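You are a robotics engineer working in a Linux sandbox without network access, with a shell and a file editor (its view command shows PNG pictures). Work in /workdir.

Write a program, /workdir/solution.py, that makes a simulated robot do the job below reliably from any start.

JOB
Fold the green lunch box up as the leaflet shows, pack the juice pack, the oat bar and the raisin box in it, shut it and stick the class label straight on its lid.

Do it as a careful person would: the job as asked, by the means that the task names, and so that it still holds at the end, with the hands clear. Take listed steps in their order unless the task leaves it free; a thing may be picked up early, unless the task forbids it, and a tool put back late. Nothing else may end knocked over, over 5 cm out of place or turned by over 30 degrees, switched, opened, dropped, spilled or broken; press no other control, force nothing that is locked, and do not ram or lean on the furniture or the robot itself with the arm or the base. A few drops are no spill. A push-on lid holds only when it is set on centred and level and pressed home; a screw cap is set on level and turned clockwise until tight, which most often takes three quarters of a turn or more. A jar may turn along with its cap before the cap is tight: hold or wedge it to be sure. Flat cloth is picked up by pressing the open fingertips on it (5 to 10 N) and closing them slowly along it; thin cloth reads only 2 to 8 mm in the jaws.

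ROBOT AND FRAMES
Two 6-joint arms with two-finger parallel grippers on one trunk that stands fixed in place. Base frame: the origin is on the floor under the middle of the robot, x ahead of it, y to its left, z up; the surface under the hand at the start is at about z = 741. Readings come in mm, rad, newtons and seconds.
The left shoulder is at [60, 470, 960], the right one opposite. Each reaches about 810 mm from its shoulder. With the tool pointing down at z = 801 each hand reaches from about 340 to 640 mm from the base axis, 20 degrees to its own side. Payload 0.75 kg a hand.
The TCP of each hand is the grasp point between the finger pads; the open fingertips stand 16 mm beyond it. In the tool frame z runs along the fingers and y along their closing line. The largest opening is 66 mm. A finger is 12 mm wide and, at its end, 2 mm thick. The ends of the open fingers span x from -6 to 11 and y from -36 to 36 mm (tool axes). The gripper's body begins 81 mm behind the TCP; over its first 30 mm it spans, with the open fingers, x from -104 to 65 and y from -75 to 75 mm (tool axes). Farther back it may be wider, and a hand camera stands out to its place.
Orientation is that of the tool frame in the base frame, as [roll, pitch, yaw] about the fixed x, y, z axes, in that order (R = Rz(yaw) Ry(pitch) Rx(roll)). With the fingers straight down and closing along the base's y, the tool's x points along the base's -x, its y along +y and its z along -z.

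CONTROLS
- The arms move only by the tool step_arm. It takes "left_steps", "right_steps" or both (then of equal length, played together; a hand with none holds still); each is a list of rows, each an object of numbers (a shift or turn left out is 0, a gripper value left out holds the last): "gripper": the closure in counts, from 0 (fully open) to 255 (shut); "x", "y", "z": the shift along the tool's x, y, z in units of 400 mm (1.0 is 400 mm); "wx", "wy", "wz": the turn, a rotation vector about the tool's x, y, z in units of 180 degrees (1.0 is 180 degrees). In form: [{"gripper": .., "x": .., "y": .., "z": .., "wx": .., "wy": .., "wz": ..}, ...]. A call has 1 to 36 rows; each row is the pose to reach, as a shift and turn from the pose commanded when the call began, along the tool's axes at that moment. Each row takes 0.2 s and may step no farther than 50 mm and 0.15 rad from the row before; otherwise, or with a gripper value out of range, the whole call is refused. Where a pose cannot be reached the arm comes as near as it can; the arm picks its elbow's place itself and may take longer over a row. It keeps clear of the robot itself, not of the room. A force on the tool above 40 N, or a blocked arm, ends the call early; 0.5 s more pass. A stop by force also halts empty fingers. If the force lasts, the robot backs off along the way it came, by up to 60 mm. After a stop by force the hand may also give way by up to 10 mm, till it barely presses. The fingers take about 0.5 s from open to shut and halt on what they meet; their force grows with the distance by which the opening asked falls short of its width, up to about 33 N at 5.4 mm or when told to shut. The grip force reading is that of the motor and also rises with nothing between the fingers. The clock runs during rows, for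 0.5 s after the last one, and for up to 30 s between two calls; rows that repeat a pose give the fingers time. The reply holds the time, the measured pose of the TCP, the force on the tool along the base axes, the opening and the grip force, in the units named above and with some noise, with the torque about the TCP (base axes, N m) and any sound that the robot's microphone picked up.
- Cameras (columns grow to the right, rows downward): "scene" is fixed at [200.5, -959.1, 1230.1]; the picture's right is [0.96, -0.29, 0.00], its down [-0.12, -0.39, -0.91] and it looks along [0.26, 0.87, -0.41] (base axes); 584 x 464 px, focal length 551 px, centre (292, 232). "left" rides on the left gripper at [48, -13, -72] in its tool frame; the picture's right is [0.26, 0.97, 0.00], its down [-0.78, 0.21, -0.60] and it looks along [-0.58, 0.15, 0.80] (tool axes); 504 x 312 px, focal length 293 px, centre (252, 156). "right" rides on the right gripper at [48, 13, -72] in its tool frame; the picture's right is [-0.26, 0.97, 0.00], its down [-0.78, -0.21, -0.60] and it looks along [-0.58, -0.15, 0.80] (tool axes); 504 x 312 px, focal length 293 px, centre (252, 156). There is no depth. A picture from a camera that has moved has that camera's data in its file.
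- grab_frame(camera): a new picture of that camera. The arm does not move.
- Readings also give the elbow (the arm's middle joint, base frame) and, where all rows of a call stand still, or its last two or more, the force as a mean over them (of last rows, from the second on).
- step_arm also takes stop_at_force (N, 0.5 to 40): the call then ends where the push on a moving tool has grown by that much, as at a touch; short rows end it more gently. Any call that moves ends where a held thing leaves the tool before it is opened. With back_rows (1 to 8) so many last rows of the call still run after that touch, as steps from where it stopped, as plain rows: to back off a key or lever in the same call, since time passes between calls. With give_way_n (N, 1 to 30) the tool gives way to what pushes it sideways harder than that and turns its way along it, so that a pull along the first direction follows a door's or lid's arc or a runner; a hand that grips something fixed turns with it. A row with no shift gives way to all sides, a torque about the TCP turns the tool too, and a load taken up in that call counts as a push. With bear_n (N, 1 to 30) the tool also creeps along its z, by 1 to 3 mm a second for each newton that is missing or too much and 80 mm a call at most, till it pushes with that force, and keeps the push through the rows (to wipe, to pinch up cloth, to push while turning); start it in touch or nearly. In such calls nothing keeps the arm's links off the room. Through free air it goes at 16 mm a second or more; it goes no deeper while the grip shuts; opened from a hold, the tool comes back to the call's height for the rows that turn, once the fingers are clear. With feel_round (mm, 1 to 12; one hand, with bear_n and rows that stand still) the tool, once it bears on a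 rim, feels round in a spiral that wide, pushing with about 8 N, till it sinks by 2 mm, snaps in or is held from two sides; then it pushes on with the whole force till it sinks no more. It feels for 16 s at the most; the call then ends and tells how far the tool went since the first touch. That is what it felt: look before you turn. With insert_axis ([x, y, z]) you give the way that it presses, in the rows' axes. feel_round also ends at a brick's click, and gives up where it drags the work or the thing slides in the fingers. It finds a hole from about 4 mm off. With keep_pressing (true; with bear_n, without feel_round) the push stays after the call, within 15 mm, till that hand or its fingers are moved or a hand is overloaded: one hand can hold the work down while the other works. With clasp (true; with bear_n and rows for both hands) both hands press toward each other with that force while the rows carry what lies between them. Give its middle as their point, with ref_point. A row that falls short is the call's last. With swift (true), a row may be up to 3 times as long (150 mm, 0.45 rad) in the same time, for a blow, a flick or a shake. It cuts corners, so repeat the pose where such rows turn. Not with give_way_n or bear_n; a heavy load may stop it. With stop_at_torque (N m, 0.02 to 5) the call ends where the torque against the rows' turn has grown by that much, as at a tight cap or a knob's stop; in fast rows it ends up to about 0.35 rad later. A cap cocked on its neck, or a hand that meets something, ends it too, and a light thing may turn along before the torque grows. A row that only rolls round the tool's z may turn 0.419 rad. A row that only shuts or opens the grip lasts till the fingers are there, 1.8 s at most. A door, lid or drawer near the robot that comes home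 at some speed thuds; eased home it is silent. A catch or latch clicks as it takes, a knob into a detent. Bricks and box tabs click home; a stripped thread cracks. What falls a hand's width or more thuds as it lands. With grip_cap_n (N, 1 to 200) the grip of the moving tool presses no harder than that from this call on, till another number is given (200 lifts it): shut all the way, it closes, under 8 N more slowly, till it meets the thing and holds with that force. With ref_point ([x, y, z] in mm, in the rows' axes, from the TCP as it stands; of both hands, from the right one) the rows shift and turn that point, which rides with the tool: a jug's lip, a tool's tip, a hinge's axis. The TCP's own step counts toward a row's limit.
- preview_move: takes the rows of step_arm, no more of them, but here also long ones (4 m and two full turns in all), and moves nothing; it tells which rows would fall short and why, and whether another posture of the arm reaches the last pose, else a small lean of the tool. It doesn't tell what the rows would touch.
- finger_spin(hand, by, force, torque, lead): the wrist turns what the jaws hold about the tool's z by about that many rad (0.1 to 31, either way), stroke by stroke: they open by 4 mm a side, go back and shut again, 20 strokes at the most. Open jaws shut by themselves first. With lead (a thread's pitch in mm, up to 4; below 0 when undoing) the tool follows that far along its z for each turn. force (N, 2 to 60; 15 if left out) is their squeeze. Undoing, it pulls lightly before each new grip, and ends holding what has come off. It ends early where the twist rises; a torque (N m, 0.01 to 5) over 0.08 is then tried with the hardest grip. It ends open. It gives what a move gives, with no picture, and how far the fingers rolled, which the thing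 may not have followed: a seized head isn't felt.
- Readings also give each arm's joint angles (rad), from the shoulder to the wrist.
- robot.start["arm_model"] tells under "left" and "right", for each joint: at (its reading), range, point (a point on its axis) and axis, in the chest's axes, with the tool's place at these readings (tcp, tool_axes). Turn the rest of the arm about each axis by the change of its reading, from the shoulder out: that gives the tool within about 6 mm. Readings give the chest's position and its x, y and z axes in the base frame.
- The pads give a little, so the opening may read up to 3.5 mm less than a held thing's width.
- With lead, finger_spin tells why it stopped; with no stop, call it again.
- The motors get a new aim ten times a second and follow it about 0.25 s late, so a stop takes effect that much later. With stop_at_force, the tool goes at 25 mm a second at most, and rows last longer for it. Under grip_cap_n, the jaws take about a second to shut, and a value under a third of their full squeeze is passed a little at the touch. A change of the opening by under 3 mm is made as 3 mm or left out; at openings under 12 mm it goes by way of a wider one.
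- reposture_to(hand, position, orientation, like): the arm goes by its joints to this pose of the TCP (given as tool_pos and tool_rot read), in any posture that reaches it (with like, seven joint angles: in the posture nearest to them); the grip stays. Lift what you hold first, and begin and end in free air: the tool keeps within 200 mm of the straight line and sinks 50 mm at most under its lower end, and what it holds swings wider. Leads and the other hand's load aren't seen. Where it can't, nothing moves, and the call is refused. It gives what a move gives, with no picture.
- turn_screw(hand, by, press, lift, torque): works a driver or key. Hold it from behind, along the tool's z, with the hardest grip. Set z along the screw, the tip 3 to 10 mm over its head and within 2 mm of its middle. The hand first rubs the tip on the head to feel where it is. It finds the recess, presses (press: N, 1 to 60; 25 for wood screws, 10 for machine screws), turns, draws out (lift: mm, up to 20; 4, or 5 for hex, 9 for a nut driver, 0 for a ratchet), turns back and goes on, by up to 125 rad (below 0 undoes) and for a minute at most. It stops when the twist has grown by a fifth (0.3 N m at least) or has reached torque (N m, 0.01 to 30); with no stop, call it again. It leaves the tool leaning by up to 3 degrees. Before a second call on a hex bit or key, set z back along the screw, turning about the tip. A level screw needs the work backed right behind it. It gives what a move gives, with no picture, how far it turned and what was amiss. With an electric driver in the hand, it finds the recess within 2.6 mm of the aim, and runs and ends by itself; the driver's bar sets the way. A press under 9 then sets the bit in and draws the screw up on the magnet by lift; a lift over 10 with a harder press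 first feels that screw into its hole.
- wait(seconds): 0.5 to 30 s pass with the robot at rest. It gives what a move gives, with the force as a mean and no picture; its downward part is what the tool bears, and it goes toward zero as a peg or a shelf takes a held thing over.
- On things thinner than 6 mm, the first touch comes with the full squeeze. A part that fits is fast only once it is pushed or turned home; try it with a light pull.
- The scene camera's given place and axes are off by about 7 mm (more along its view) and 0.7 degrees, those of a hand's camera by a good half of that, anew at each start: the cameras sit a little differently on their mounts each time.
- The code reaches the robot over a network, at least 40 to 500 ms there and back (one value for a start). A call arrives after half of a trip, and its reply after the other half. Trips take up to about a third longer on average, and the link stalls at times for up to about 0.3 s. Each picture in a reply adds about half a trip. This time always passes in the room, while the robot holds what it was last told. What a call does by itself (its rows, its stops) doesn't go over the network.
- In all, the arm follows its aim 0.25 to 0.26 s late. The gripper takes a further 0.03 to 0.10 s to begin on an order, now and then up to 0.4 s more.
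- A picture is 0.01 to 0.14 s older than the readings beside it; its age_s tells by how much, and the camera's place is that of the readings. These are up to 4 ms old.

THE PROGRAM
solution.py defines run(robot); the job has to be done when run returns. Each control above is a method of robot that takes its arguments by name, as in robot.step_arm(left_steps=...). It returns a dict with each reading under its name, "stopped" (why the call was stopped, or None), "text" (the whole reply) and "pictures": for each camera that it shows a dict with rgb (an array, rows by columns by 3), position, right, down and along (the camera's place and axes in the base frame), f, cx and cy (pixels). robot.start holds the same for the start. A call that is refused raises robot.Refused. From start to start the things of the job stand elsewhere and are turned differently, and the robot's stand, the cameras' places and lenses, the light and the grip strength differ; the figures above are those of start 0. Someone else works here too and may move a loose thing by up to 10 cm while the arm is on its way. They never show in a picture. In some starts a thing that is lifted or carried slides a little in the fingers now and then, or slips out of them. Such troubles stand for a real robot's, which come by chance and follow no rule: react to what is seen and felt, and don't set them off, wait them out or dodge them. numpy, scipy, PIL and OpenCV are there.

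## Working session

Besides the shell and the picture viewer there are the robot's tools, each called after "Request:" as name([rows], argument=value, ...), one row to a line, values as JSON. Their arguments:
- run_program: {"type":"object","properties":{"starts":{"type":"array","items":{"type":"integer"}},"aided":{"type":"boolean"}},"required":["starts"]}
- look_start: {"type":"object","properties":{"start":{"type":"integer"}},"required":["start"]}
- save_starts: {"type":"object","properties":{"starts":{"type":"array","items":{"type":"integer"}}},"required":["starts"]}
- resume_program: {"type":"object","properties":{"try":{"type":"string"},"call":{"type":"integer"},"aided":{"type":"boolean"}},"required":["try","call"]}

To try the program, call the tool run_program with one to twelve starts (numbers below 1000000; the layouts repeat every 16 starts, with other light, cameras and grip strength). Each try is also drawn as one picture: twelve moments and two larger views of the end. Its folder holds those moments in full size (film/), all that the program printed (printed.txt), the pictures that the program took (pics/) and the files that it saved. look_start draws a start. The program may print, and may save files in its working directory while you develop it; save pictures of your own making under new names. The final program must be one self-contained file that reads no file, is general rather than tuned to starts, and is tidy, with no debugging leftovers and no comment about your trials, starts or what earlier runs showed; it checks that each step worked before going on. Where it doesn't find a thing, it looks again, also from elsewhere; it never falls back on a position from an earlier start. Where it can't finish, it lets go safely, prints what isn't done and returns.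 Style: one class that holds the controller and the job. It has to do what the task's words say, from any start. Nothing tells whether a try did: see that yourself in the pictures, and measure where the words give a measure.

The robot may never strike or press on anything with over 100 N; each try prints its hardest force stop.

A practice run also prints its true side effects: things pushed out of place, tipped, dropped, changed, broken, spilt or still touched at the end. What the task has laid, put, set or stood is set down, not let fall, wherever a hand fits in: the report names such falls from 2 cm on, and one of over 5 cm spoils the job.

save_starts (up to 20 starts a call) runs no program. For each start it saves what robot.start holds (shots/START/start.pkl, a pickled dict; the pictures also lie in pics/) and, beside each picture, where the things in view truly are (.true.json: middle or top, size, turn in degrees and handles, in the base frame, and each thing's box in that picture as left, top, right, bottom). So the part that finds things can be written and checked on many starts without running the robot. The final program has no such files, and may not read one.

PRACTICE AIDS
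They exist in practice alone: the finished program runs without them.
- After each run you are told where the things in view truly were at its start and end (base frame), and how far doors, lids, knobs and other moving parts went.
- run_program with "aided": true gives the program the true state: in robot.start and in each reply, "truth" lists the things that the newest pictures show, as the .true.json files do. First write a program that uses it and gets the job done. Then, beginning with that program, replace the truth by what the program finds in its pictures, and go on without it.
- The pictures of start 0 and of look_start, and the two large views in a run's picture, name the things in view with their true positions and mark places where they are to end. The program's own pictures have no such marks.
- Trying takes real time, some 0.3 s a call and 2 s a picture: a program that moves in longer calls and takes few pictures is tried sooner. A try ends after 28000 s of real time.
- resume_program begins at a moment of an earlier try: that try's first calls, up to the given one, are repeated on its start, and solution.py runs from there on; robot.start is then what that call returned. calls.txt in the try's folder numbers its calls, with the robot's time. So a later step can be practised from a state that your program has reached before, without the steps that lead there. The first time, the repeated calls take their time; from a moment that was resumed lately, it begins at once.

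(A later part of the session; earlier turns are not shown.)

```bash
cd /workdir; dev/show.sh . 24 6 0.55 100 | cut -c1-170
```

```text
sync [ 0.8  2.  -4.8] [ 0.5 -0.3  2.1 -0.   1.3  0.5]
sync [ 1.3  3.1 -8. ] [ 1.4 -0.   1.5  0.   1.7  1.4]
r 7.5 aim [40.  0. 30.] err [ 0.9 -2.8 -0.8] F [ 7. -7.  3.] w 66.0 0.1 | [-0.1  0.2  0.5] -81.0 0 
r 9.6 aim [40.  0. -1.] err [-0.7 -0.6  5.7] F [ 5. -6. 13.] w 65.6 0.0 | [-0.1  0.2  0.5] -81.0 0 
r 12.4 aim [140. -15.  -1.] err [-7.2  1.1  5.9] F [-7.  8. -0.] w 65.6 0.1 | [ 43.5 -12.7   0.5] -76.0 0 
r 16.2 aim [290. -30.  -1.] err [-7.9  4.1  5.8] F [-5.  6.  1.] w 65.6 0.0 | [116.9 -41.4   0.5] -68.0 0 
r 18.1 aim [290. -30.  -1.] err [-1.2  3.2  5.5] F [-0.  1.  2.] w 66.0 0.0 | [118.  -40.6   0.5] -67.0 0 
r 19.9 aim [290. -30.  -1.] err [-0.8  3.4  5.5] F [-1.  2. -2.] w 66.0 0.0 | [118.2 -39.6   0.5] -67.0 0 
r 21.6 aim [290. -30. 120.] err [-0.8 -0.1 -1.6] F [-0.  1. -7.] w 66.0 0.0 | [118.2 -39.6   0.5] -67.0 0 
   BOX [118.2 -39.6   0.5] -67.0 0 rlw=0.1
r 26.0 aim [ 50.  -50.4  73. ] err [-0.1 -0.3 -0.9] F [ 1. -2.  2.] w 66.0 0.1 | [0.  0.  0.5] -67.0 0 
r 28.2 aim [ 50.  -50.4  11. ] err [ 0.1  0.4 -0.3] F [-0.  1.  3.] w 66.0 0.0 | [0.  0.  0.5] -67.0 0 
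r 30.1 aim [ 50.  -50.4  -5. ] err [-0.2  2.6  8.8] F [  5. -13.  29.] w 64.8 0.0 | [-0.5  1.3  0.5] -67.0 0 
r 30.9 aim [ 50.  -50.4  -5. ] err [-0.2  1.3  8.7] F [  7. -18.  30.] w 63.6 6.3 | [-0.5  1.3  0.5] -67.0 0 
r 31.9 aim [ 50.  -51.1  -5. ] err [-1.   2.9  9.3] F [  5. -13.  23.] w 62.8 3.8 | [-0.7  3.5  0.5] -67.0 0 fw=14.0
r 33.5 aim [ 50.  -51.9  -5. ] err [-0.9  3.4 10. ] F [ 2. -8. 21.] w 61.6 9.2 | [-0.7  3.5  0.5] -67.0 0 fw=28.6
r 35.0 aim [ 50.  -52.6  -5. ] err [-1.2  2.9  9.4] F [ 3. -7. 18.] w 52.0 0.1 | [-1.2  4.9  0.5] -67.0 0 fw=8.6
r 36.2 aim [ 50.  -53.4  -5. ] err [-1.1  2.3  9.6] F [ 1. -6. 16.] w 46.4 0.0 | [-1.2  4.9  0.5] -67.0 0 fw=8.6
r 38.6 aim [ 50.  -53.4  -5. ] err [-1.5  4.2  8.9] F [-0. -1. 12.] w 64.8 0.1 | [-1.3  7.1  0.5] -67.0 0 fw=8.6
r 40.0 aim [ 50.  -50.4 103. ] err [-0.5 -1.4 -0.6] F [-1.  0. -6.] w 65.6 0.0 | [-1.3  7.1  0.5] -67.0 0 fw=8.6
   BOX [-1.3  7.1  0.5] -67.0 0 fw=8.6 rbe=0.1 row=0.1
r 41.2 aim [ 50. -50.  73.] err [-0.4 -1.  -0.3] F [ 3. -7.  2.] w 65.6 0.0 | [0.  0.  0.5] -67.0 0 fw=8.6
r 43.5 aim [ 50. -50.  11.] err [-0.1  1.1 -0.4] F [-1.  1.  4.] w 65.6 0.1 | [0.  0.  0.5] -67.0 0 fw=8.6
r 45.3 aim [ 50. -50.  -5.] err [-0.2  3.1  9. ] F [ 4. -9. 29.] w 66.0 1.1 | [-0.5  1.3  0.5] -67.0 0 fw=8.6
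r 46.2 aim [ 50. -50.  -5.] err [-0.5  1.6  8.8] F [  6. -16.  29.] w 63.6 5.1 | [-0.5  1.3  0.5] -68.0 0 fw=8.6
r 47.2 aim [ 50.  -50.8  -5. ] err [-1.   3.2  9.4] F [  5. -11.  23.] w 62.4 1.5 | [-1.1  2.6  0.5] -68.0 0 fw=22.8
r 48.8 aim [ 50.  -51.5  -5. ] err [-1.2  3.7 10.4] F [ 3. -9. 21.] w 61.2 8.4 | [-1.1  2.6  0.5] -68.0 0 fw=37.7
r 50.3 aim [ 50.  -52.3  -5. ] err [-1.4  2.7  9.3] F [ 3. -7. 19.] w 52.4 0.1 | [-1.3  7.1  0.5] -67.0 0 fw=12.6
r 51.9 aim [ 50. -53.  -5.] err [-1.5  2.1  9.2] F [ 2. -9. 17.] w 45.6 0.0 | [-0.8  5.8  0.5] -68.0 0 fw=12.6
r 54.3 aim [ 50. -53.  -5.] err [-3.1  6.4  9.9] F [ 0.  2. 14.] w 66.0 0.9 | [-1.5  9.3  0.5] -67.0 0 fw=12.6
r 55.8 aim [ 50. -50. 103.] err [-0.1 -0.7 -2.2] F [ 0.  0. -5.] w 65.6 0.0 | [-1.5  9.3  0.5] -67.0 0 fw=12.6
   BOX [-1.5  9.3  0.5] -67.0 0 fw=12.6 low=0.1 rbe=0.1 row=0.2
r 58.5 aim [  50.  -124.7   85.8] err [ 0.9  0.3 -1.6] F [-1.  1.  0.] w 49.6 0.1 | [0.  0.  0.5] -67.0 0 fw=12.6
r 59.3 aim [ 50.  -76.5  28.3] err [  0.6 -47.9  55.9] F [-0. -1.  2.] w 49.6 0.0 right hand out of reach, approached as far as the arm can: row 1 (row 1: the arm would m
r 60.9 aim [ 50.  -76.5  28.3] err [  0.4 -47.3  55.3] F [1. 2. 0.] w 0.0 25.4 | [0.  0.  0.5] -67.0 0 fw=12.6
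r 63.3 aim [ 50.  -54.   34.5] err [  0.9 -53.3  53.1] F [ 2. -5.  0.] w 0.0 26.0 | [0.  0.  0.5] -67.0 0 fw=12.6
   BOX [0.  0.  0.5] -67.0 0 fw=12.6 low=0.1 rbe=0.1 row=0.2
r 65.5 aim [ 50.  -66.   34.4] err [ -0.4 -50.1  56.1] F [-2.  5. -4.] w 50.0 0.0 | [0.  0.  0.5] -67.0 0 fw=12.6
r 66.7 aim [ 50.  -95.  114.3] err [  1.6 -53.4  51.3] F [ 0. -0. -6.] w 50.0 0.1 | [0.  0.  0.5] -67.0 0 fw=12.6
   BOX [0.  0.  0.5] -67.0 0 fw=12.6 low=0.1 rbe=0.1 row=0.2
r 68.5 aim [  50.  -124.7   85.8] err [  1.3 -52.2  53.5] F [-0.  1.  3.] w 50.0 0.0 | [0.  0.  0.5] -67.0 0 fw=12.6
r 70.8 aim [ 50.  -76.5  28.3] err [  3.1 -51.6  54.1] F [ 3. -5.  3.] w 50.0 0.0 | [0.  0.  0.5] -67.0 0 fw=12.6
r 72.6 aim [ 50.  -76.5  28.3] err [  3.5 -50.5  53.6] F [ 3. -4.  0.] w 0.0 23.4 | [0.  0.  0.5] -67.0 0 fw=12.6
r 74.9 aim [ 50.  -54.   34.5] err [  1.4 -53.1  53.4] F [ 2. -6.  0.] w 0.0 22.6 | [0.  0.  0.5] -67.0 0 fw=12.6
   BOX [0.  0.  0.5] -67.0 0 fw=12.6 low=0.1 rbe=0.1 row=0.2
r 97.8 aim [ 50.  -66.   34.4] err [ -2.7 -49.5  56.5] F [-4.  6. -3.] w 50.0 0.0 | [0.  0.  0.5] -67.0 0 fw=12.6
r 99.0 aim [ 50.  -95.  114.3] err [  2.  -53.1  50.6] F [ 1. -0. -5.] w 50.0 0.1 | [0.  0.  0.5] -67.0 0 fw=12.6
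   BOX [0.  0.  0.5] -67.0 0 fw=12.6 low=0.1 rbe=0.1 row=0.2
r 100.8 aim [  50.  -124.7   85.8] err [  1.  -52.3  53.9] F [-1.  1.  3.] w 50.0 0.1 | [0.  0.  0.5] -67.0 0 fw=12.6
r 103.0 aim [ 50.  -76.5  28.3] err [  3.6 -51.7  54.1] F [ 3. -4.  3.] w 50.0 0.0 | [0.  0.  0.5] -67.0 0 fw=12.6
r 104.9 aim [ 50.  -76.5  28.3] err [  4.1 -51.2  53. ] F [ 4. -4.  2.] w 0.0 22.9 | [0.  0.  0.5] -67.0 0 fw=12.6
r 108.6 aim [ 50.  -42.   32.4] err [  0.9 -52.   54. ] F [ 2. -7.  1.] w 0.0 23.1 | [0.  0.  0.5] -67.0 0 fw=12.6
   BOX [0.  0.  0.5] -67.0 0 fw=12.6 low=0.1 rbe=0.1 row=0.2
r 110.8 aim [ 50.  -54.   36.5] err [  0.2 -48.5  57.5] F [-3.  8. -2.] w 50.4 0.0 | [0.  0.  0.5] -67.0 0 fw=12.6
r 112.0 aim [ 50.  -54.  121.5] err [ -0.7 -49.4  55.5] F [-0. -0. -5.] w 50.4 0.1 | [0.  0.  0.5] -67.0 0 fw=12.6
   BOX [0.  0.  0.5] -67.0 0 fw=12.6 low=0.1 rbe=0.1 row=0.2
r 114.4 aim [  50.  -124.7   85.8] err [  2.2 -52.5  50.2] F [-4.  5. -3.] w 50.4 0.0 | [0.  0.  0.5] -67.0 0 fw=12.6
r 116.7 aim [ 50.  -76.5  28.3] err [  3.4 -52.5  54.3] F [ 2. -5.  2.] w 50.4 0.0 | [0.  0.  0.5] -67.0 0 fw=12.6
r 118.3 aim [ 50.  -76.5  28.3] err [  2.5 -51.5  54. ] F [ 1. -4.  2.] w 0.0 24.0 | [0.  0.  0.5] -67.0 0 fw=12.6
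r 122.1 aim [ 50.  -29.3  24.2] err [  1.2 -51.7  55.4] F [  2. -10.   1.] w 0.0 23.5 | [0.  0.  0.5] -67.0 0 fw=12.6
   BOX [0.  0.  0.5] -67.0 0 fw=12.6 low=0.1 rbe=0.1 row=0.2
r 124.3 aim [ 50.  -39.2  33.2] err [  0.5 -48.3  58.1] F [-3. 10. -3.] w 50.0 0.1 | [0.  0.  0.5] -67.0 0 fw=12.6
r 125.5 aim [ 50.   -3.3 110.3] err [ -0.7 -51.9  56.8] F [-0. -0. -5.] w 50.0 0.0 | [0.  0.  0.5] -67.0 0 fw=12.6
   BOX [0.  0.  0.5] -67.0 0 fw=12.6 low=0.1 rbe=0.1 row=0.2
```

```bash
cd /workdir; grep "out of reach" runs/016_start11/out.txt | cut -c80-500; sed -i 's|w-sq-(f\*top)\*\*2/190|w-sq-(f*top)**2/500|; s/press=8,sq=3/press=6,sq=2.5/' dev/lib2.py; cat dev/lib0.py dev/lib1.py dev/lib2.py > solution.py; cat >> solution.py <<'E'
def run(robot):
    b=C(robot); b.frame([376.8,-28.1,734.5],-81.1); h='right'
    b.sync('right',[300,-350,1000]); b.sync('left',[130,800,1100])
    try:
        T=tool(-Z,[-1,0,0])
        b.tips(h,[([40,20,30],T)]); b.tips(h,[([40,20,-1],T)],v=5)
        b.tips(h,[([140,40,-1],T)],v=10,bear_n=8); b.tips(h,[([230,60,-1],T)],v=10,bear_n=8)
        b.tips(h,[([230,60,-1],Rz(-15)@T)],wv=.05,bear_n=8); b.tips(h,[([230,60,-1],Rz(-30)@T)],wv=.05,bear_n=8)
        b.tips(h,[([230,60,120],T)]); b.sync(h,[400,-300,900]); b.reframe(h,'scene')
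        pinch(b,h,(50,-54,0),[0,-1,0],58.7,1,35)
        pinch(b,h,(50,-54,0),[0,-1,0],58.7,1,52,th0=b.truth['front wall']['now'],sq=1)
        fold(b,h,(50,-54,0),[0,-1,0],-1,50,90)
        fold(b,h,(50,-54,0),[0,-1,0],-1,max(50,b.truth['front wall']['now']),90,wait=20)
        fold(b,h,(50,-54,0),[0,-1,0],-1,max(50,b.truth['front wall']['now']),110)
        fold(b,h,(50,-54,0),[0,-1,0],-1,max(50,b.truth['front wall']['now']),135)
    finally: b.save()
E
```

```text
.0 right hand out of reach, approached as far as the arm can: row 1 (row 1: the arm would meet the robot's body; short by 10.0 mm and 0.017 rad) | [0.  0.  0.5] -67.0 0 fw=12.6
```

Request:
run_program(starts=[11], aided=true)

```text
start 11: the program ran to its end; ended at 123 s after 73 calls; force stops 0; side effects: none; picture: runs/017_start11/film.png
truly, at the start (base frame, mm): green lunch box middle [377.0, -28.0, 735.0], turned -81.0 degrees; juice pack middle [428.0, -304.0, 749.0], turned -70.0 degrees; green lunch box inside top [381.0, -27.0, 737.0], turned -81.0 degrees; oat bar middle [562.0, -238.0, 742.0], turned -161.0 degrees; raisin box middle [548.0, -399.0, 743.0], turned 58.0 degrees; class label middle [521.0, 297.0, 809.0], turned -50.0 degrees; green lunch box left outer wall middle [357.0, 98.0, 735.0], turned to -0.0 degrees (shut 90.0, open 0.0); green lunch box left wall top middle [352.0, 130.0, 735.0], turned to 0.0 degrees (shut 90.0, open 0.0); green lunch box left inner wall middle [347.0, 161.0, 735.0], turned to 0.0 degrees (shut 90.0, open 0.0); green lunch box left front ear middle [278.0, 77.0, 735.0], turned to -0.0 degrees (shut 90.0, open 0.0); green lunch box right inner wall middle [406.0, -217.0, 735.0], turned to 0.0 degrees (shut 90.0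, open 0.0); green lunch box left back ear middle [439.0, 102.0, 735.0], turned to 0.0 degrees (shut 90.0, open 0.0); green lunch box right wall top middle [401.0, -186.0, 735.0], turned to 0.0 degrees (shut 90.0, open 0.0); green lunch box front wall middle [295.0, -41.0, 735.0], turned to 0.0 degrees (shut 90.0, open 0.0); green lunch box right outer wall middle [396.0, -154.0, 735.0], turned to -0.0 degrees (shut 90.0, open 0.0); green lunch box right front ear middle [314.0, -158.0, 735.0], turned to -0.0 degrees (shut 90.0, open 0.0)
truly, at the end (base frame, mm): green lunch box middle [445.0, -183.0, 735.0], turned -88.0 degrees; juice pack middle [434.0, -435.0, 749.0], turned -75.0 degrees; green lunch box inside top [449.0, -183.0, 737.0], turned -88.0 degrees; oat bar middle [571.0, -345.0, 742.0], turned 179.0 degrees; raisin box middle [546.0, -407.0, 743.0], turned 58.0 degrees; class label middle [521.0, 297.0, 809.0], turned -50.0 degrees; green lunch box right outer wall middle [449.0, -311.0, 735.0], turned to 0.4 degrees (shut 90.0, open 0.0); green lunch box back wall middle [528.0, -180.0, 735.0], turned to -0.0 degrees (shut 90.0, open 0.0); green lunch box front wall middle [362.0, -186.0, 735.0], turned to 0.0 degrees (shut 90.0, open 0.0); green lunch box right back ear middle [531.0, -299.0, 735.0], turned to 0.0 degrees (shut 90.0, open 0.0); green lunch box right front ear middle [367.0, -305.0, 735.0], turned to 0.0 degrees (shut 90.0, open 0.0); green lunch box right wall top middle [451.0, -343.0, 736.0], turned to 0.6 degrees (shut 90.0, open 0.0); green lunch box right inner wall middle [452.0, -375.0, 736.0], turned to 0.4 degrees (shut 90.0, open 0.0); green lunch box lid middle [609.0, -177.0, 735.0], turned to 0.0 degrees (shut 90.0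, open 0.0); green lunch box right lid wing middle [614.0, -285.0, 735.0], turned to 0.2 degrees (shut 90.0, open 0.0); green lunch box left outer wall middle [440.0, -56.0, 735.0], turned to 0.3 degrees (shut 90.0, open 0.0)
truly, parts that move: green lunch box left outer wall turns from 90 (shut) to 0 (open) degrees: -0 at the start, -0 to 2 on the way, 0.3 at the end; green lunch box left wall top turns from 90 (shut) to 0 (open) degrees: 0 at the start, 0 to 0.7 on the way, 0.6 at the end; green lunch box left inner wall turns from 90 (shut) to 0 (open) degrees: 0 at the start, 0 to 0 on the way, 0 at the end; green lunch box left front ear turns from 90 (shut) to 0 (open) degrees: -0 at the start, -0 to 2.3 on the way, 1.3 at the end; green lunch box right inner wall turns from 90 (shut) to 0 (open) degrees: 0 at the start, 0 to 0.4 on the way, 0.4 at the end; green lunch box left back ear turns from 90 (shut) to 0 (open) degrees: 0 at the start, 0 to 0.8 on the way, 0.8 at the end; green lunch box right wall top turns from 90 (shut) to 0 (open) degrees: 0 at the start, 0 to 0.6 on the way, 0.6 at the end; green lunch box front wall turns from 90 (shut) to 0 (open) degrees: 0 at the start, 0 to 9.2 on the way, 0 at the end
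```

```bash
cd /workdir; dev/show.sh . 24 6 0.55 100 | cut -c1-210
```

```text
sync [ 0.8  2.  -4.8] [ 0.5 -0.3  2.1 -0.   1.3  0.5]
sync [ 1.3  3.1 -8. ] [ 1.4 -0.   1.5  0.   1.7  1.4]
r 7.5 aim [40. 20. 30.] err [ 0.4 -3.8 -0.8] F [ 8. -8.  3.] w 66.0 0.1 | [-0.1  0.2  0.5] -81.0 0 
r 9.6 aim [40. 20. -1.] err [-2.  -1.1  5.7] F [ 5. -9. 12.] w 65.6 0.0 | [-1.1  0.4  0.5] -81.0 0 
r 12.4 aim [140.  40.  -1.] err [-28.5   0.5   7. ] F [-9.  4. 12.] w 65.2 0.1 | [61.7 19.9  0.5] -79.0 0 
r 15.1 aim [230.  60.  -1.] err [-24.3   6.2   4.7] F [-7.  2. 11.] w 65.6 0.0 | [147.2  41.9   0.5] -79.0 0 
r 17.0 aim [230.  60.  -1.] err [-15.1   9.8   4.8] F [-4.  3.  9.] w 65.6 0.0 | [153.3  49.1   0.5] -86.0 0 
r 18.8 aim [230.  60.  -1.] err [-11.3  11.4   4.4] F [-4.  5.  9.] w 65.6 0.1 | [155.3  48.8   0.5] -90.0 0 
r 20.5 aim [230.  60. 120.] err [ -0.   -0.9 -17.1] F [-0.  0. -5.] w 66.0 0.0 | [166.1  40.    9.5] -88.0 4 bw=0.6 lbe=0.8 rbe=0.9 row=1.7 rwt=0.6
sync [ -1.7   0.6 -10. ] [0.5 0.2 1.9 0.  1.1 0.5]
   BOX [166.1  40.    9.5] -88.0 4 bw=0.6 lfe=0.9 l=0.1 rbe=0.9 riw=0.4 rlw=0.2 row=1.7 rwt=0.6
r 25.8 aim [ 50.  -50.4  73. ] err [0.4 0.4 0.6] F [-1.  1.  3.] w 66.0 0.1 | [0.  0.  9.5] -88.0 4 bw=0.6 lfe=0.9 low=2.0 lwt=0.6 rbe=0.9 row=1.7 rwt=0.6
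r 28.0 aim [ 50.  -50.4  11. ] err [-0.4  0.2  1.4] F [-1.  1.  3.] w 66.0 0.1 | [0.  0.  7.5] -88.0 3 bw=0.6 lfe=2.3 low=1.2 lwt=0.7 rbe=2.9 row=1.6 rwt=0.6
r 29.6 aim [ 50.  -50.4  -3. ] err [-0.1  1.2  7.4] F [  8. -10.  22.] w 65.2 0.0 | [0.  0.  3.5] -88.0 3 bw=2.1 fw=3.4 lfe=1.4 low=0.9 lwt=0.7 rbe=11.4 row=0.9 rwt=0.6
r 31.0 aim [ 50.  -50.4  -3. ] err [-1.  -0.1  7. ] F [  7. -13.  22.] w 62.4 4.4 | [-1.   1.   0.5] -88.0 0 lfe=1.3 low=0.5 lwt=0.6 row=0.7 rwt=0.6
r 32.0 aim [ 50.  -51.1  -3. ] err [-2.   2.3  7.5] F [ 7. -9. 19.] w 62.0 3.1 | [-1.9  3.1  0.5] -88.0 0 fw=9.2 lfe=1.3 lwt=0.6 row=0.5 rwt=0.6
r 33.0 aim [ 50.  -51.9  -3. ] err [-2.1  3.3  7.5] F [ 4. -6. 15.] w 60.8 0.0 | [-1.9  3.1  0.5] -88.0 0 lfe=1.3 lwt=0.6 row=0.5 rwt=0.6
r 34.1 aim [ 50.  -52.6  -3. ] err [-1.9  4.   7.8] F [ 3. -7. 15.] w 60.0 0.2 | [-1.9  3.1  0.5] -88.0 0 lfe=1.3 lwt=0.6 row=0.5 rwt=0.6
r 35.4 aim [ 50.  -53.4  -3. ] err [-2.   4.5  7.8] F [ 3. -5. 12.] w 56.8 0.0 | [-1.9  2.1  0.5] -88.0 0 lfe=1.3 lwt=0.6 row=0.5 rwt=0.6
r 37.2 aim [ 50.  -53.4  -3. ] err [-2.4  4.   7.6] F [-2.  4.  5.] w 66.0 0.0 | [-1.9  2.1  0.5] -88.0 0 lfe=1.3 lwt=0.6 row=0.5 rwt=0.6
r 38.6 aim [ 50.  -50.4 103. ] err [ 0.6 -0.9 -1.2] F [-0. -0. -5.] w 66.0 0.0 | [-1.9  2.1  0.5] -88.0 0 lfe=1.3 lwt=0.6 row=0.5 rwt=0.6
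   BOX [-1.9  2.1  0.5] -88.0 0 lfe=1.3 low=0.3 lwt=0.6 riw=0.4 row=0.5 rwt=0.6
r 39.8 aim [ 50.  -50.4  73. ] err [0.9 0.8 0.6] F [-1.  2.  3.] w 66.0 0.1 | [0.  0.  0.5] -88.0 0 lfe=1.3 lwt=0.6 row=0.5 rwt=0.6
r 42.0 aim [ 50.  -50.4  11. ] err [0.5 1.5 0.3] F [-1.  0.  2.] w 66.0 0.0 | [0.  0.  0.5] -88.0 0 lfe=1.3 lwt=0.6 row=0.5 rwt=0.6
r 43.7 aim [ 50.  -50.4  -3. ] err [-0.   2.8  7.2] F [ 5. -5. 22.] w 66.0 0.1 | [-1.   1.   0.5] -88.0 0 lfe=1.3 lwt=0.6 row=0.5 rwt=0.6
r 44.5 aim [ 50.  -50.4  -3. ] err [-0.2  1.9  7.1] F [ 6. -8. 23.] w 66.0 0.0 | [-1.   1.   0.5] -88.0 0 lfe=1.3 lwt=0.6 row=0.5 rwt=0.6
r 45.5 aim [ 50.  -51.1  -3. ] err [-0.3  2.9  7.5] F [ 5. -8. 16.] w 65.2 0.1 | [-1.   1.   0.5] -88.0 0 lfe=1.3 lwt=0.6 row=0.5 rwt=0.6
r 46.6 aim [ 50.  -51.9  -3. ] err [-0.3  3.7  8.2] F [ 5. -8. 16.] w 64.8 0.0 | [-1.   1.   0.5] -88.0 0 lfe=1.3 lwt=0.6 row=0.5 rwt=0.6
r 47.6 aim [ 50.  -52.6  -3. ] err [-0.4  5.1  7.9] F [ 4. -5. 13.] w 60.0 0.0 | [-1.   1.   0.5] -88.0 0 lfe=1.3 lwt=0.6 rwt=0.6
r 48.7 aim [ 50.  -53.4  -3. ] err [-0.3  5.5  9.1] F [ 2. -3. 14.] w 59.6 0.0 | [-1.   1.   0.5] -88.0 0 lfe=1.3 lwt=0.6 rwt=0.6
r 51.3 aim [ 50.  -53.4  -3. ] err [-1.7  5.4  7.8] F [-2.  5.  7.] w 66.0 0.1 | [-1.   1.   0.5] -88.0 0 lfe=1.3 lwt=0.6 rwt=0.6
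r 52.8 aim [ 50.  -50.4 103. ] err [ 0.3 -0.3 -0.3] F [-0. -1. -5.] w 66.0 0.1 | [-1.   1.   0.5] -88.0 0 lfe=1.3 lwt=0.6 rwt=0.6
   BOX [-1.   1.   0.5] -88.0 0 lfe=1.3 low=0.3 lwt=0.6 riw=0.4 row=0.4 rwt=0.6
r 55.0 aim [  50.  -124.7   85.8] err [-0.6  0.2 -0.3] F [-1.  0.  3.] w 50.0 0.0 | [0.  0.  0.5] -88.0 0 lfe=1.3 lwt=0.6 rwt=0.6
r 57.2 aim [ 50.  -76.5  28.3] err [ 1.6 -1.6  0.6] F [ 3. -4.  3.] w 50.0 0.1 | [0.  0.  0.5] -88.0 0 lfe=1.3 lwt=0.6 rwt=0.6
r 58.8 aim [ 50.  -76.5  28.3] err [ 0.3 -1.  -0.6] F [ 2. -3.  3.] w 0.0 25.4 | [0.  0.  0.5] -88.0 0 lfe=1.3 lwt=0.6 rwt=0.6
r 61.0 aim [ 50.  -54.   34.5] err [ 1.4 -0.4 -0.9] F [ 3. -6.  3.] w 0.0 25.4 | [0.  0.  0.5] -88.0 0 lbe=0.8 lfe=1.3 rwt=0.6
   BOX [0.  0.  0.5] -88.0 0 lbe=0.8 lfe=1.3 low=0.3 riw=0.4 row=0.4 rwt=0.6
r 63.3 aim [ 50.  -66.   34.4] err [-0.7  0.4  0.2] F [-5.  6. -4.] w 50.4 0.0 | [0.  0.  0.5] -88.0 0 lfe=1.3 lwt=0.6 rwt=0.6
r 64.5 aim [ 50.  -95.  114.3] err [0.2 0.6 1. ] F [-5.  5. -3.] w 50.4 0.0 | [0.  0.  0.5] -88.0 0 lfe=1.3 lwt=0.6 rwt=0.6
   BOX [0.  0.  0.5] -88.0 0 lfe=1.3 low=0.3 lwt=0.6 riw=0.4 row=0.4 rwt=0.6
r 66.3 aim [  50.  -124.7   85.8] err [-0.4  0.5  0.7] F [-1.  2.  3.] w 50.4 0.0 | [0.  0.  0.5] -88.0 0 lfe=1.3 lwt=0.6 rwt=0.6
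r 68.6 aim [ 50.  -76.5  28.3] err [ 1.6 -1.4 -1.7] F [ 4. -3.  3.] w 50.4 0.0 | [0.  0.  0.5] -88.0 0 lfe=1.3 lwt=0.6 rwt=0.6
r 70.2 aim [ 50.  -76.5  28.3] err [ 1.1 -1.3 -2.1] F [ 3. -3.  3.] w 0.0 26.3 | [0.  0.  0.5] -88.0 0 lfe=1.3 lwt=0.6 rwt=0.6
r 72.5 aim [ 50.  -54.   34.5] err [ 2.1 -1.3 -1.2] F [ 4. -6.  3.] w 0.0 25.2 | [0.  0.  0.5] -88.0 0 lbe=0.8 lfe=1.3 rwt=0.6
   BOX [0.  0.  0.5] -88.0 0 lbe=0.8 lfe=1.3 low=0.3 riw=0.4 row=0.4 rwt=0.6
r 95.3 aim [ 50.  -66.   34.4] err [0.  0.7 0.5] F [-4.  7. -5.] w 50.0 0.0 | [0.  0.  0.5] -88.0 0 lfe=1.3 lwt=0.6 rwt=0.6
r 96.5 aim [ 50.  -95.  114.3] err [ 0.2  1.4 -1. ] F [-5.  5. -3.] w 50.0 0.1 | [0.  0.  0.5] -88.0 0 lfe=1.3 lwt=0.6 rwt=0.6
   BOX [0.  0.  0.5] -88.0 0 lfe=1.3 low=0.3 lwt=0.6 riw=0.4 row=0.4 rwt=0.6
r 98.3 aim [  50.  -124.7   85.8] err [ 0.5  1.2 -0.5] F [-1.  1.  4.] w 50.0 0.0 | [0.  0.  0.5] -88.0 0 lfe=1.3 lwt=0.6 rwt=0.6
r 100.6 aim [ 50.  -76.5  28.3] err [ 0.9 -1.7 -1.2] F [ 3. -4.  4.] w 50.0 0.0 | [0.  0.  0.5] -88.0 0 lfe=1.3 lwt=0.6 rwt=0.6
r 102.2 aim [ 50.  -76.5  28.3] err [ 1.  -1.2 -1.5] F [ 3. -3.  3.] w 0.0 23.3 | [0.  0.  0.5] -88.0 0 lfe=1.3 lwt=0.6 rwt=0.6
r 105.8 aim [ 50.  -42.   32.4] err [ 1.1 -0.5  0.5] F [ 4. -9.  2.] w 0.0 22.9 | [0.  0.  0.5] -88.0 0 lbe=0.8 lfe=1.3 rwt=0.6
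   BOX [0.  0.  0.5] -88.0 0 lbe=0.8 lfe=1.3 low=0.3 riw=0.4 row=0.4 rwt=0.6
r 108.0 aim [ 50.  -54.   36.5] err [0.2 1.2 0.3] F [-3.  6. -4.] w 50.0 0.1 | [0.  0.  0.5] -88.0 0 lbe=0.8 lfe=1.3 rwt=0.6
r 109.3 aim [ 50.  -54.  121.5] err [ 0.3 -0.6 -2.3] F [ 0. -1. -6.] w 50.0 0.1 | [0.  0.  0.5] -88.0 0 lbe=0.8 lfe=1.3 rwt=0.6
   BOX [0.  0.  0.5] -88.0 0 lbe=0.8 lfe=1.3 low=0.3 riw=0.4 row=0.4 rwt=0.6
r 111.7 aim [  50.  -124.7   85.8] err [-0.2 -0.1 -1.1] F [-2.  1.  2.] w 50.0 0.0 | [0.  0.  0.5] -88.0 0 lfe=1.3 lwt=0.6 rwt=0.6
r 113.9 aim [ 50.  -76.5  28.3] err [ 1.6 -0.4  0.1] F [ 3. -4.  4.] w 50.0 0.2 | [0.  0.  0.5] -88.0 0 lfe=1.3 lwt=0.6 rwt=0.6
r 115.5 aim [ 50.  -76.5  28.3] err [ 0.4  0.1 -0.2] F [ 3. -3.  5.] w 0.0 23.1 | [0.  0.  0.5] -88.0 0 lfe=1.3 lwt=0.6 rwt=0.6
r 119.2 aim [ 50.  -29.3  24.2] err [ 0.5 -0.4  0.1] F [  5. -13.   3.] w 0.0 22.9 | [0.  0.  0.5] -88.0 0 lfe=1.3 rwt=0.6
   BOX [0.  0.  0.5] -88.0 0 lbe=0.8 lfe=1.3 low=0.3 riw=0.4 rlw=0.2 row=0.4 rwt=0.6
r 121.4 aim [ 50.  -39.2  33.2] err [0.3 1.2 0.6] F [-6. 11. -4.] w 50.4 0.0 | [0.  0.  0.5] -88.0 0 lbe=0.8 lfe=1.3 rwt=0.6
r 122.7 aim [ 50.   -3.3 110.3] err [ 0.7 -1.8 -1.6] F [  4. -10.   0.] w 50.4 0.0 | [0.  0.  0.5] -88.0 0 lbe=0.8 lfe=1.3 rwt=0.6
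   BOX [0.  0.  0.5] -88.0 0 lbe=0.8 lfe=1.3 low=0.3 riw=0.4 rlw=0.2 row=0.4 rwt=0.6
```

```bash
cd /workdir; cat > dev/lib2.py <<'E'
Z=A(0,0,1)
def quiet(f,*a,**k):
    global print
    p=print; print=lambda *a:p(*a) if 'reach' in str(a) or 'stop' in str(a) else None
    try: return f(*a,**k)
    finally: print=p
def pinch(b,h,c,out,L,flip,top,press=7,sq=3.5,psi=0,wv=.13,th0=0,lift=0,gap=None,n=2):
    out=A(*out);ax=np.cross(out,Z);sd=-flip; c=A(*c); Lc=L*np.cos(np.radians(th0-lift+2.4)); gap=gap or min(5,(66-Lc)/2); a=c-out*gap+3*Z; w0=66
    T=lambda t:rv(ax*np.radians(t))@tool(-Z,out*flip)@Ry(psi)
    t0=-np.degrees(2.6/(L+gap))+lift
    quiet(b.tips,h,[(a+90*Z,T(t0),w0)],side=sd)
    quiet(b.tips,h,[(a+(8+th0)*Z,T(t0))],side=sd,v=8); quiet(b.settle,h,a+(8+th0)*Z,T(t0),sd,2)
    quiet(b.tips,h,[(a+3*Z,T(t0)),(a-press*Z+out*2,T(t0))],side=sd,v=4)
    g=gap-(b.tip-a)@out
    W=lambda t:Lc+g*np.cos(np.radians(t))-3*np.sin(np.radians(t))-sq
    b.tips(h,[(a-press*Z+out*2,T(t0),W(0))],side=sd,wv=wv)
    for f in np.linspace(0,1,n+1)[1:]:
        b.tips(h,[(a-press*Z+out*(2+3*f),T(t0+f*top),W(f*top))],side=sd,wv=wv)
    b.tips(h,[(a-press*Z+out*3,T(t0+top-15),66),(a-press*Z+out*3,T(t0+top-30))],side=sd)
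    quiet(b.tips,h,[(a+100*Z+out*20,T(t0),66)],side=sd); b.reframe(h)
def fold(b,h,c,out,flip,a0,a1,s=35,psi=0,down=2,wait=0,back=20):
    out=A(*out);ax=np.cross(out,Z); c=A(*c)+1.5*Z
    P=lambda t,s:(c+rv(ax*np.radians(t))@out*s,rv(ax*np.radians(t))@tool(-out,Z*flip)@Ry(psi))
    quiet(b.tips,h,[P(a0,75)+(66,)]); quiet(b.tips,h,[P(a0,s)],v=10); b.tips(h,[P(a0,s)+(0,)],hold=3)
    p,R=P(a0,s); b.tips(h,[(P(t,s)[0]-down*Z,P(t,s)[1]) for t in np.linspace(a0,a1,8)]); quiet(b.state,'scene')
    if wait: b.r.wait(seconds=wait)
    b.tips(h,[P(a1-back,s)+(60,)],hold=3); quiet(b.tips,h,[P(a1-back,90)]); b.reframe(h)
E
cat dev/lib0.py dev/lib1.py dev/lib2.py > solution.py; cat >> solution.py <<'E'
def run(robot):
    b=C(robot); b.frame([376.8,-28.1,734.5],-81.1); h='right'
    b.sync('right',[300,-350,1000]); b.sync('left',[130,800,1100])
    fw=lambda:b.truth['front wall']['now']
    try:
        for k in range(4):
            pinch(b,h,(70,-54,0),[0,-1,0],58.7,1,45 if fw()>5 else 35,th0=fw())
            if fw()>20: break
        else: return
        for a,w in ((70,0),(90,0),(90,20),(105,0),(120,0),(135,0)):
            fold(b,h,(80,-54,0),[0,-1,0],-1,max(58,fw()),a,wait=w,psi=-20)
    finally: b.save()
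E
python3 - <<'E'
exec(open('/workdir/dev/lib0.py').read())
def tool(z,y):
    z=A(*z);z/=np.linalg.norm(z);y=A(*y);y=y-z*(y@z);y/=np.linalg.norm(y);return np.c_[np.cross(y,z),y,z]
print(tool([0,1,0],[0,0,-1])@Ry(-20))
E
```

```text
[[ 0.9  0.  -0.3]
 [ 0.3  0.   0.9]
 [ 0.  -1.   0. ]]
```

Request:
run_program(starts=[11], aided=true)

```text
start 11: the program crashed; ended at 42 s after 26 calls; force stops 0; side effects: none; picture: runs/018_start11/film.png
truly, at the start (base frame, mm): green lunch box middle [377.0, -28.0, 735.0], turned -81.0 degrees; juice pack middle [428.0, -304.0, 749.0], turned -70.0 degrees; green lunch box inside top [381.0, -27.0, 737.0], turned -81.0 degrees; oat bar middle [562.0, -238.0, 742.0], turned -161.0 degrees; raisin box middle [548.0, -399.0, 743.0], turned 58.0 degrees; class label middle [521.0, 297.0, 809.0], turned -50.0 degrees; green lunch box left outer wall middle [357.0, 98.0, 735.0], turned to -0.0 degrees (shut 90.0, open 0.0); green lunch box left wall top middle [352.0, 130.0, 735.0], turned to 0.0 degrees (shut 90.0, open 0.0); green lunch box left inner wall middle [347.0, 161.0, 735.0], turned to 0.0 degrees (shut 90.0, open 0.0); green lunch box left front ear middle [278.0, 77.0, 735.0], turned to -0.0 degrees (shut 90.0, open 0.0); green lunch box right inner wall middle [406.0, -217.0, 735.0], turned to 0.0 degrees (shut 90.0, open 0.0); green lunch box left back ear middle [439.0, 102.0, 735.0], turned to 0.0 degrees (shut 90.0, open 0.0); green lunch box right wall top middle [401.0, -186.0, 735.0], turned to 0.0 degrees (shut 90.0, open 0.0); green lunch box front wall middle [295.0, -41.0, 735.0], turned to 0.0 degrees (shut 90.0, open 0.0); green lunch box right outer wall middle [396.0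, -154.0, 735.0], turned to -0.0 degrees (shut 90.0, open 0.0); green lunch box right front ear middle [314.0, -158.0, 735.0], turned to -0.0 degrees (shut 90.0, open 0.0)
truly, at the end (base frame, mm): green lunch box middle [400.0, -13.0, 735.0], turned -78.0 degrees; juice pack middle [428.0, -304.0, 749.0], turned -70.0 degrees; green lunch box inside top [404.0, -12.0, 737.0], turned -78.0 degrees; oat bar middle [562.0, -238.0, 742.0], turned -161.0 degrees; raisin box middle [548.0, -399.0, 743.0], turned 58.0 degrees; class label middle [521.0, 297.0, 809.0], turned -50.0 degrees; green lunch box right front ear middle [346.0, -146.0, 742.0], turned to 0.0 degrees (shut 90.0, open 0.0); green lunch box front wall middle [320.0, -30.0, 743.0], turned to 15.1 degrees (shut 90.0, open 0.0); green lunch box right outer wall middle [427.0, -138.0, 735.0], turned to 0.0 degrees (shut 90.0, open 0.0); green lunch box right wall top middle [434.0, -169.0, 735.0], turned to -0.0 degrees (shut 90.0, open 0.0); green lunch box right inner wall middle [440.0, -200.0, 735.0], turned to -0.0 degrees (shut 90.0, open 0.0); green lunch box right back ear middle [505.0, -112.0, 735.0], turned to 0.0 degrees (shut 90.0, open 0.0); green lunch box back wall middle [481.0, 4.0, 735.0], turned to 0.0 degrees (shut 90.0, open 0.0); green lunch box left front ear middle [296.0, 86.0, 742.0], turned to 0.0 degrees (shut 90.0, open 0.0); green lunch box left outer wall middle [373.0, 112.0, 735.0], turned to -0.0 degrees (shut 90.0, open 0.0); green lunch box left wall top middle [366.0, 143.0, 735.0], turned to 0.0 degrees (shut 90.0, open 0.0)
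truly, parts that move: green lunch box left outer wall turns from 90 (shut) to 0 (open) degrees: -0 at the start, -0 to -0 on the way, -0 at the end; green lunch box left wall top turns from 90 (shut) to 0 (open) degrees: 0 at the start, 0 to 0 on the way, 0 at the end; green lunch box left inner wall turns from 90 (shut) to 0 (open) degrees: 0 at the start, 0 to 0 on the way, 0 at the end; green lunch box left front ear turns from 90 (shut) to 0 (open) degrees: -0 at the start, -0 to -0 on the way, 0 at the end; green lunch box right inner wall turns from 90 (shut) to 0 (open) degrees: 0 at the start, 0 to 0 on the way, -0 at the end; green lunch box left back ear turns from 90 (shut) to 0 (open) degrees: 0 at the start, 0 to 0 on the way, 0 at the end; green lunch box right wall top turns from 90 (shut) to 0 (open) degrees: 0 at the start, 0 to 0 on the way, -0 at the end; green lunch box front wall turns from 90 (shut) to 0 (open) degrees: 0 at the start, 0 to 44.8 on the way, 15.1 at the end
Traceback (most recent call last):
  File "solution.py", line 178, in run
    fold(b,h,(80,-54,0),[0,-1,0],-1,max(58,fw()),a,wait=w,psi=-20)
    ~~~~^^^^^^^^^^^^^^^^^^^^^^^^^^^^^^^^^^^^^^^^^^^^^^^^^^^^^^^^^^
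  File "solution.py", line 167, in fold
    b.tips(h,[P(a1-back,s)+(60,)],hold=3); quiet(b.tips,h,[P(a1-back,90)]); b.reframe(h)
    ~~~~~~^^^^^^^^^^^^^^^^^^^^^^^^^^^^^^^
  File "solution.py", line 109, in tips
    if q2 is None or abs(q2-q).max()>1.2: raise RuntimeError(f'unreachable {pi} {q} {q2}')
                                          ^^^^^^^^^^^^^^^^^^^^^^^^^^^^^^^^^^^^^^^^^^^^^^^^
RuntimeError: unreachable [ 323.  -114.8  780.3] [ 0.9  0.4  2.1 -3.  -0.1  2.1] [ 1.   0.4  2.2 -1.6  0.1  0.7]
```

```bash
cd /workdir; dev/show.sh . 12 4 0.7 100 | cut -c1-210
```

```text
sync [ 0.8  2.  -4.8] [ 0.5 -0.3  2.1 -0.   1.3  0.5]
sync [ 1.3  3.1 -8. ] [ 1.4 -0.   1.5  0.   1.7  1.4]
r 14.2 aim [ 70.  -52.3  -4. ] err [-2.3  0.4  8.3] F [  9. -10.  17.] w 61.6 6.0 | [-0.9  1.4  0.5] -82.0 0 
r 15.4 aim [ 70.  -53.8  -4. ] err [-2.7  2.3  9.1] F [ 7. -8. 16.] w 60.8 7.4 | [-1.9  1.5  0.5] -82.0 0 fw=18.8
r 16.7 aim [ 70.  -55.3  -4. ] err [-3.1  3.9  8.7] F [ 4. -5. 12.] w 56.0 0.1 | [-1.6  3.5  0.5] -82.0 0 fw=5.8
r 18.5 aim [ 70.  -53.3  -4. ] err [-3.9  3.   8.2] F [-5.  4.  3.] w 65.6 0.0 | [-2.4  4.6  0.5] -82.0 0 fw=5.8
   BOX [-2.4  4.6  0.5] -82.0 0 fw=5.8
r 27.1 aim [ 70. -52.  -4.] err [-2.3  0.6  8.3] F [ 10. -10.  18.] w 60.4 4.8 | [-1.7  2.3  0.5] -82.0 0 fw=6.1
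r 28.6 aim [ 70.  -53.5  -4. ] err [-2.6  2.1  9. ] F [ 7. -8. 15.] w 59.2 6.1 | [-1.7  2.3  0.5] -82.0 0 fw=29.7
r 30.5 aim [ 70. -55.  -4.] err [-2.7  1.7  9.8] F [ 4. -8. 12.] w 54.4 5.8 | [-1.6  3.2  0.5] -82.0 0 fw=44.8
r 32.3 aim [ 70. -53.  -4.] err [-4.   2.1  8.6] F [-4.  5.  3.] w 65.6 0.0 | [-2.3  5.4  0.5] -82.0 0 fw=20.3
   BOX [-2.3  5.4  0.5] -82.0 0 fw=20.3
r 39.7 aim [ 80.  -72.5  31.2] err [ 0.1 -0.3 -0.3] F [ 3. -3.  4.] w 0.0 25.2 | [-7.  15.1  0.5] -78.0 0 fw=15.1
r 41.7 aim [ 80.  -66.   32.4] err [-1.  -1.8 -0. ] F [-2.  1. -2.] w 0.0 25.0 right hand out of reach, approached as far as the arm can: row 7 (row 7: the arm can't take that pose from this posture; short by 5
```

```bash
cd /workdir; python3 - <<'E'
s=open('dev/lib2.py').read()
s=s.replace("    W=lambda t:Lc+g*np.cos(np.radians(t))-3*np.sin(np.radians(t))-sq\n","""    def W(t):
        t=np.radians(t); return np.sqrt(max(0,L*L-(np.sqrt(L*L-Lc*Lc)+g*np.sin(t))**2))+g*np.cos(t)-3*np.sin(t)-sq
""")
s+='''
def rake(b,h,c,out,L,flip,th0,th1,wait=0):
    out=A(*out);c=A(*c)+1.5*Z;T=tool(-Z,out*flip); u=lambda t:out*np.cos(np.radians(t))+Z*np.sin(np.radians(t))
    def P(t): return c+u(t)*L-Z*min(25,L*u(th0)[2]-4)+out*1.5*u(t)[2] if t<=90 else c+u(t)*40+u(t-90)*1.5
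    quiet(b.tips,h,[(P(th0)+out*8+Z*60,T,66),(P(th0)+out*8,T)],side=flip,v=20)
    b.tips(h,[(P(t)-out*1.5,T) for t in np.linspace(th0,th1,10)],side=flip,v=8)
    if wait: b.r.wait(seconds=wait)
    b.tips(h,[(P(t)+out*8,T) for t in np.linspace(th1,max(th0,th1-50),5)],side=flip,v=12)
    quiet(b.tips,h,[(P(max(th0,th1-50))+out*10+Z*60,T)],side=flip); b.reframe(h)
'''
open('dev/lib2.py','w').write(s)
E
cat dev/lib0.py dev/lib1.py dev/lib2.py > solution.py; cat >> solution.py <<'E'
def run(robot):
    b=C(robot); b.frame([376.8,-28.1,734.5],-81.1); h='right'
    b.sync('right',[300,-350,1000]); b.sync('left',[300,400,1000])
    fw=lambda:b.truth['front wall']['now']
    try:
        for k in range(5):
            pinch(b,h,(70,-54,0),[0,-1,0],58.7,1,45 if fw()>5 else 35,th0=fw(),sq=3.5 if fw()<15 else 2.5)
            if fw()>30: break
        else: return
        rake(b,h,(70,-54,0),[0,-1,0],58.7,1,fw(),80)
        T=tool([.5,0,-1],[0,1,0]); b.tips('left',[([-120,0,120],T,0),([-120,0,10],T)]); b.tips('left',[([-120,0,-5],T)],v=5); b.reframe('scene')
        for a,w in ((80,0),(90,0),(90,20),(90,0),(100,0),(110,0),(120,0),(135,0),(150,0)):
            rake(b,h,(70,-54,0),[0,-1,0],58.7,1,fw(),a,w)
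    finally: b.save()
E
```

```text
(no output)
```

Request:
run_program(starts=[11], aided=true)

```text
start 11: the program crashed; ended at 133 s after 72 calls; force stops 0; side effects: lunch box left side is still touched; picture: runs/019_start11/film.png
truly, at the start (base frame, mm): green lunch box middle [377.0, -28.0, 735.0], turned -81.0 degrees; juice pack middle [428.0, -304.0, 749.0], turned -70.0 degrees; green lunch box inside top [381.0, -27.0, 737.0], turned -81.0 degrees; oat bar middle [562.0, -238.0, 742.0], turned -161.0 degrees; raisin box middle [548.0, -399.0, 743.0], turned 58.0 degrees; class label middle [521.0, 297.0, 809.0], turned -50.0 degrees; green lunch box left outer wall middle [357.0, 98.0, 735.0], turned to -0.0 degrees (shut 90.0, open 0.0); green lunch box left wall top middle [352.0, 130.0, 735.0], turned to 0.0 degrees (shut 90.0, open 0.0); green lunch box left inner wall middle [347.0, 161.0, 735.0], turned to 0.0 degrees (shut 90.0, open 0.0); green lunch box left front ear middle [278.0, 77.0, 735.0], turned to -0.0 degrees (shut 90.0, open 0.0); green lunch box right inner wall middle [406.0, -217.0, 735.0], turned to 0.0 degrees (shut 90.0, open 0.0); green lunch box left back ear middle [439.0, 102.0, 735.0], turned to 0.0 degrees (shut 90.0, open 0.0); green lunch box right wall top middle [401.0, -186.0, 735.0], turned to 0.0 degrees (shut 90.0, open 0.0); green lunch box front wall middle [295.0, -41.0, 735.0], turned to 0.0 degrees (shut 90.0, open 0.0); green lunch box right outer wall middle [396.0, -154.0, 735.0], turned to -0.0 degrees (shut 90.0, open 0.0); green lunch box right front ear middle [314.0, -158.0, 735.0], turned to -0.0 degrees (shut 90.0, open 0.0)
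truly, at the end (base frame, mm): green lunch box middle [482.0, 9.0, 735.0], turned -58.0 degrees; juice pack middle [428.0, -304.0, 749.0], turned -70.0 degrees; green lunch box inside top [485.0, 11.0, 737.0], turned -58.0 degrees; oat bar middle [589.0, -235.0, 742.0], turned 165.0 degrees; raisin box middle [548.0, -399.0, 743.0], turned 58.0 degrees; class label middle [521.0, 297.0, 809.0], turned -50.0 degrees; green lunch box left outer wall middle [414.0, 117.0, 735.0], turned to -0.0 degrees (shut 90.0, open 0.0); green lunch box left wall top middle [396.0, 144.0, 735.0], turned to 0.1 degrees (shut 90.0, open 0.0); green lunch box right front ear middle [480.0, -133.0, 751.0], turned to 0.0 degrees (shut 90.0, open 0.0); green lunch box front wall middle [416.0, -33.0, 751.0], turned to 34.1 degrees (shut 90.0, open 0.0); green lunch box left inner wall middle [380.0, 171.0, 735.0], turned to 0.0 degrees (shut 90.0, open 0.0); green lunch box left front ear middle [353.0, 68.0, 751.0], turned to 0.0 degrees (shut 90.0, open 0.0); green lunch box left back ear middle [488.0, 153.0, 735.0], turned to 0.4 degrees (shut 90.0, open 0.0); green lunch box right outer wall middle [550.0, -99.0, 735.0], turned to -0.0 degrees (shut 90.0, open 0.0); green lunch box right wall top middle [567.0, -127.0, 735.0], turned to -0.0 degrees (shut 90.0, open 0.0); green lunch box right inner wall middle [584.0, -154.0, 735.0], turned to 0.0 degrees (shut 90.0, open 0.0)
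truly, parts that move: green lunch box left outer wall turns from 90 (shut) to 0 (open) degrees: -0 at the start, -0 to 0.4 on the way, -0 at the end; green lunch box left wall top turns from 90 (shut) to 0 (open) degrees: 0 at the start, 0 to 0.1 on the way, 0.1 at the end; green lunch box left inner wall turns from 90 (shut) to 0 (open) degrees: 0 at the start, 0 to 0 on the way, 0 at the end; green lunch box left front ear turns from 90 (shut) to 0 (open) degrees: -0 at the start, -0 to -0 on the way, 0 at the end; green lunch box right inner wall turns from 90 (shut) to 0 (open) degrees: 0 at the start, 0 to 0 on the way, 0 at the end; green lunch box left back ear turns from 90 (shut) to 0 (open) degrees: 0 at the start, 0 to 0.4 on the way, 0.4 at the end; green lunch box right wall top turns from 90 (shut) to 0 (open) degrees: 0 at the start, 0 to 0 on the way, -0 at the end; green lunch box front wall turns from 90 (shut) to 0 (open) degrees: 0 at the start, 0 to 69.9 on the way, 34.1 at the end
Traceback (most recent call last):
  File "solution.py", line 190, in run
    rake(b,h,(70,-54,0),[0,-1,0],58.7,1,fw(),a,w)
    ~~~~^^^^^^^^^^^^^^^^^^^^^^^^^^^^^^^^^^^^^^^^^
  File "solution.py", line 174, in rake
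    b.tips(h,[(P(t)-out*1.5,T) for t in np.linspace(th0,th1,10)],side=flip,v=8)
    ~~~~~~^^^^^^^^^^^^^^^^^^^^^^^^^^^^^^^^^^^^^^^^^^^^^^^^^^^^^^^^^^^^^^^^^^^^^
  File "solution.py", line 109, in tips
    if q2 is None or abs(q2-q).max()>1.2: raise RuntimeError(f'unreachable {pi} {q} {q2}')
                                          ^^^^^^^^^^^^^^^^^^^^^^^^^^^^^^^^^^^^^^^^^^^^^^^^
RuntimeError: unreachable [500.  -59.4 785.7] [ 0.8  1.2  0.6  0.   1.4 -1.4] None
```

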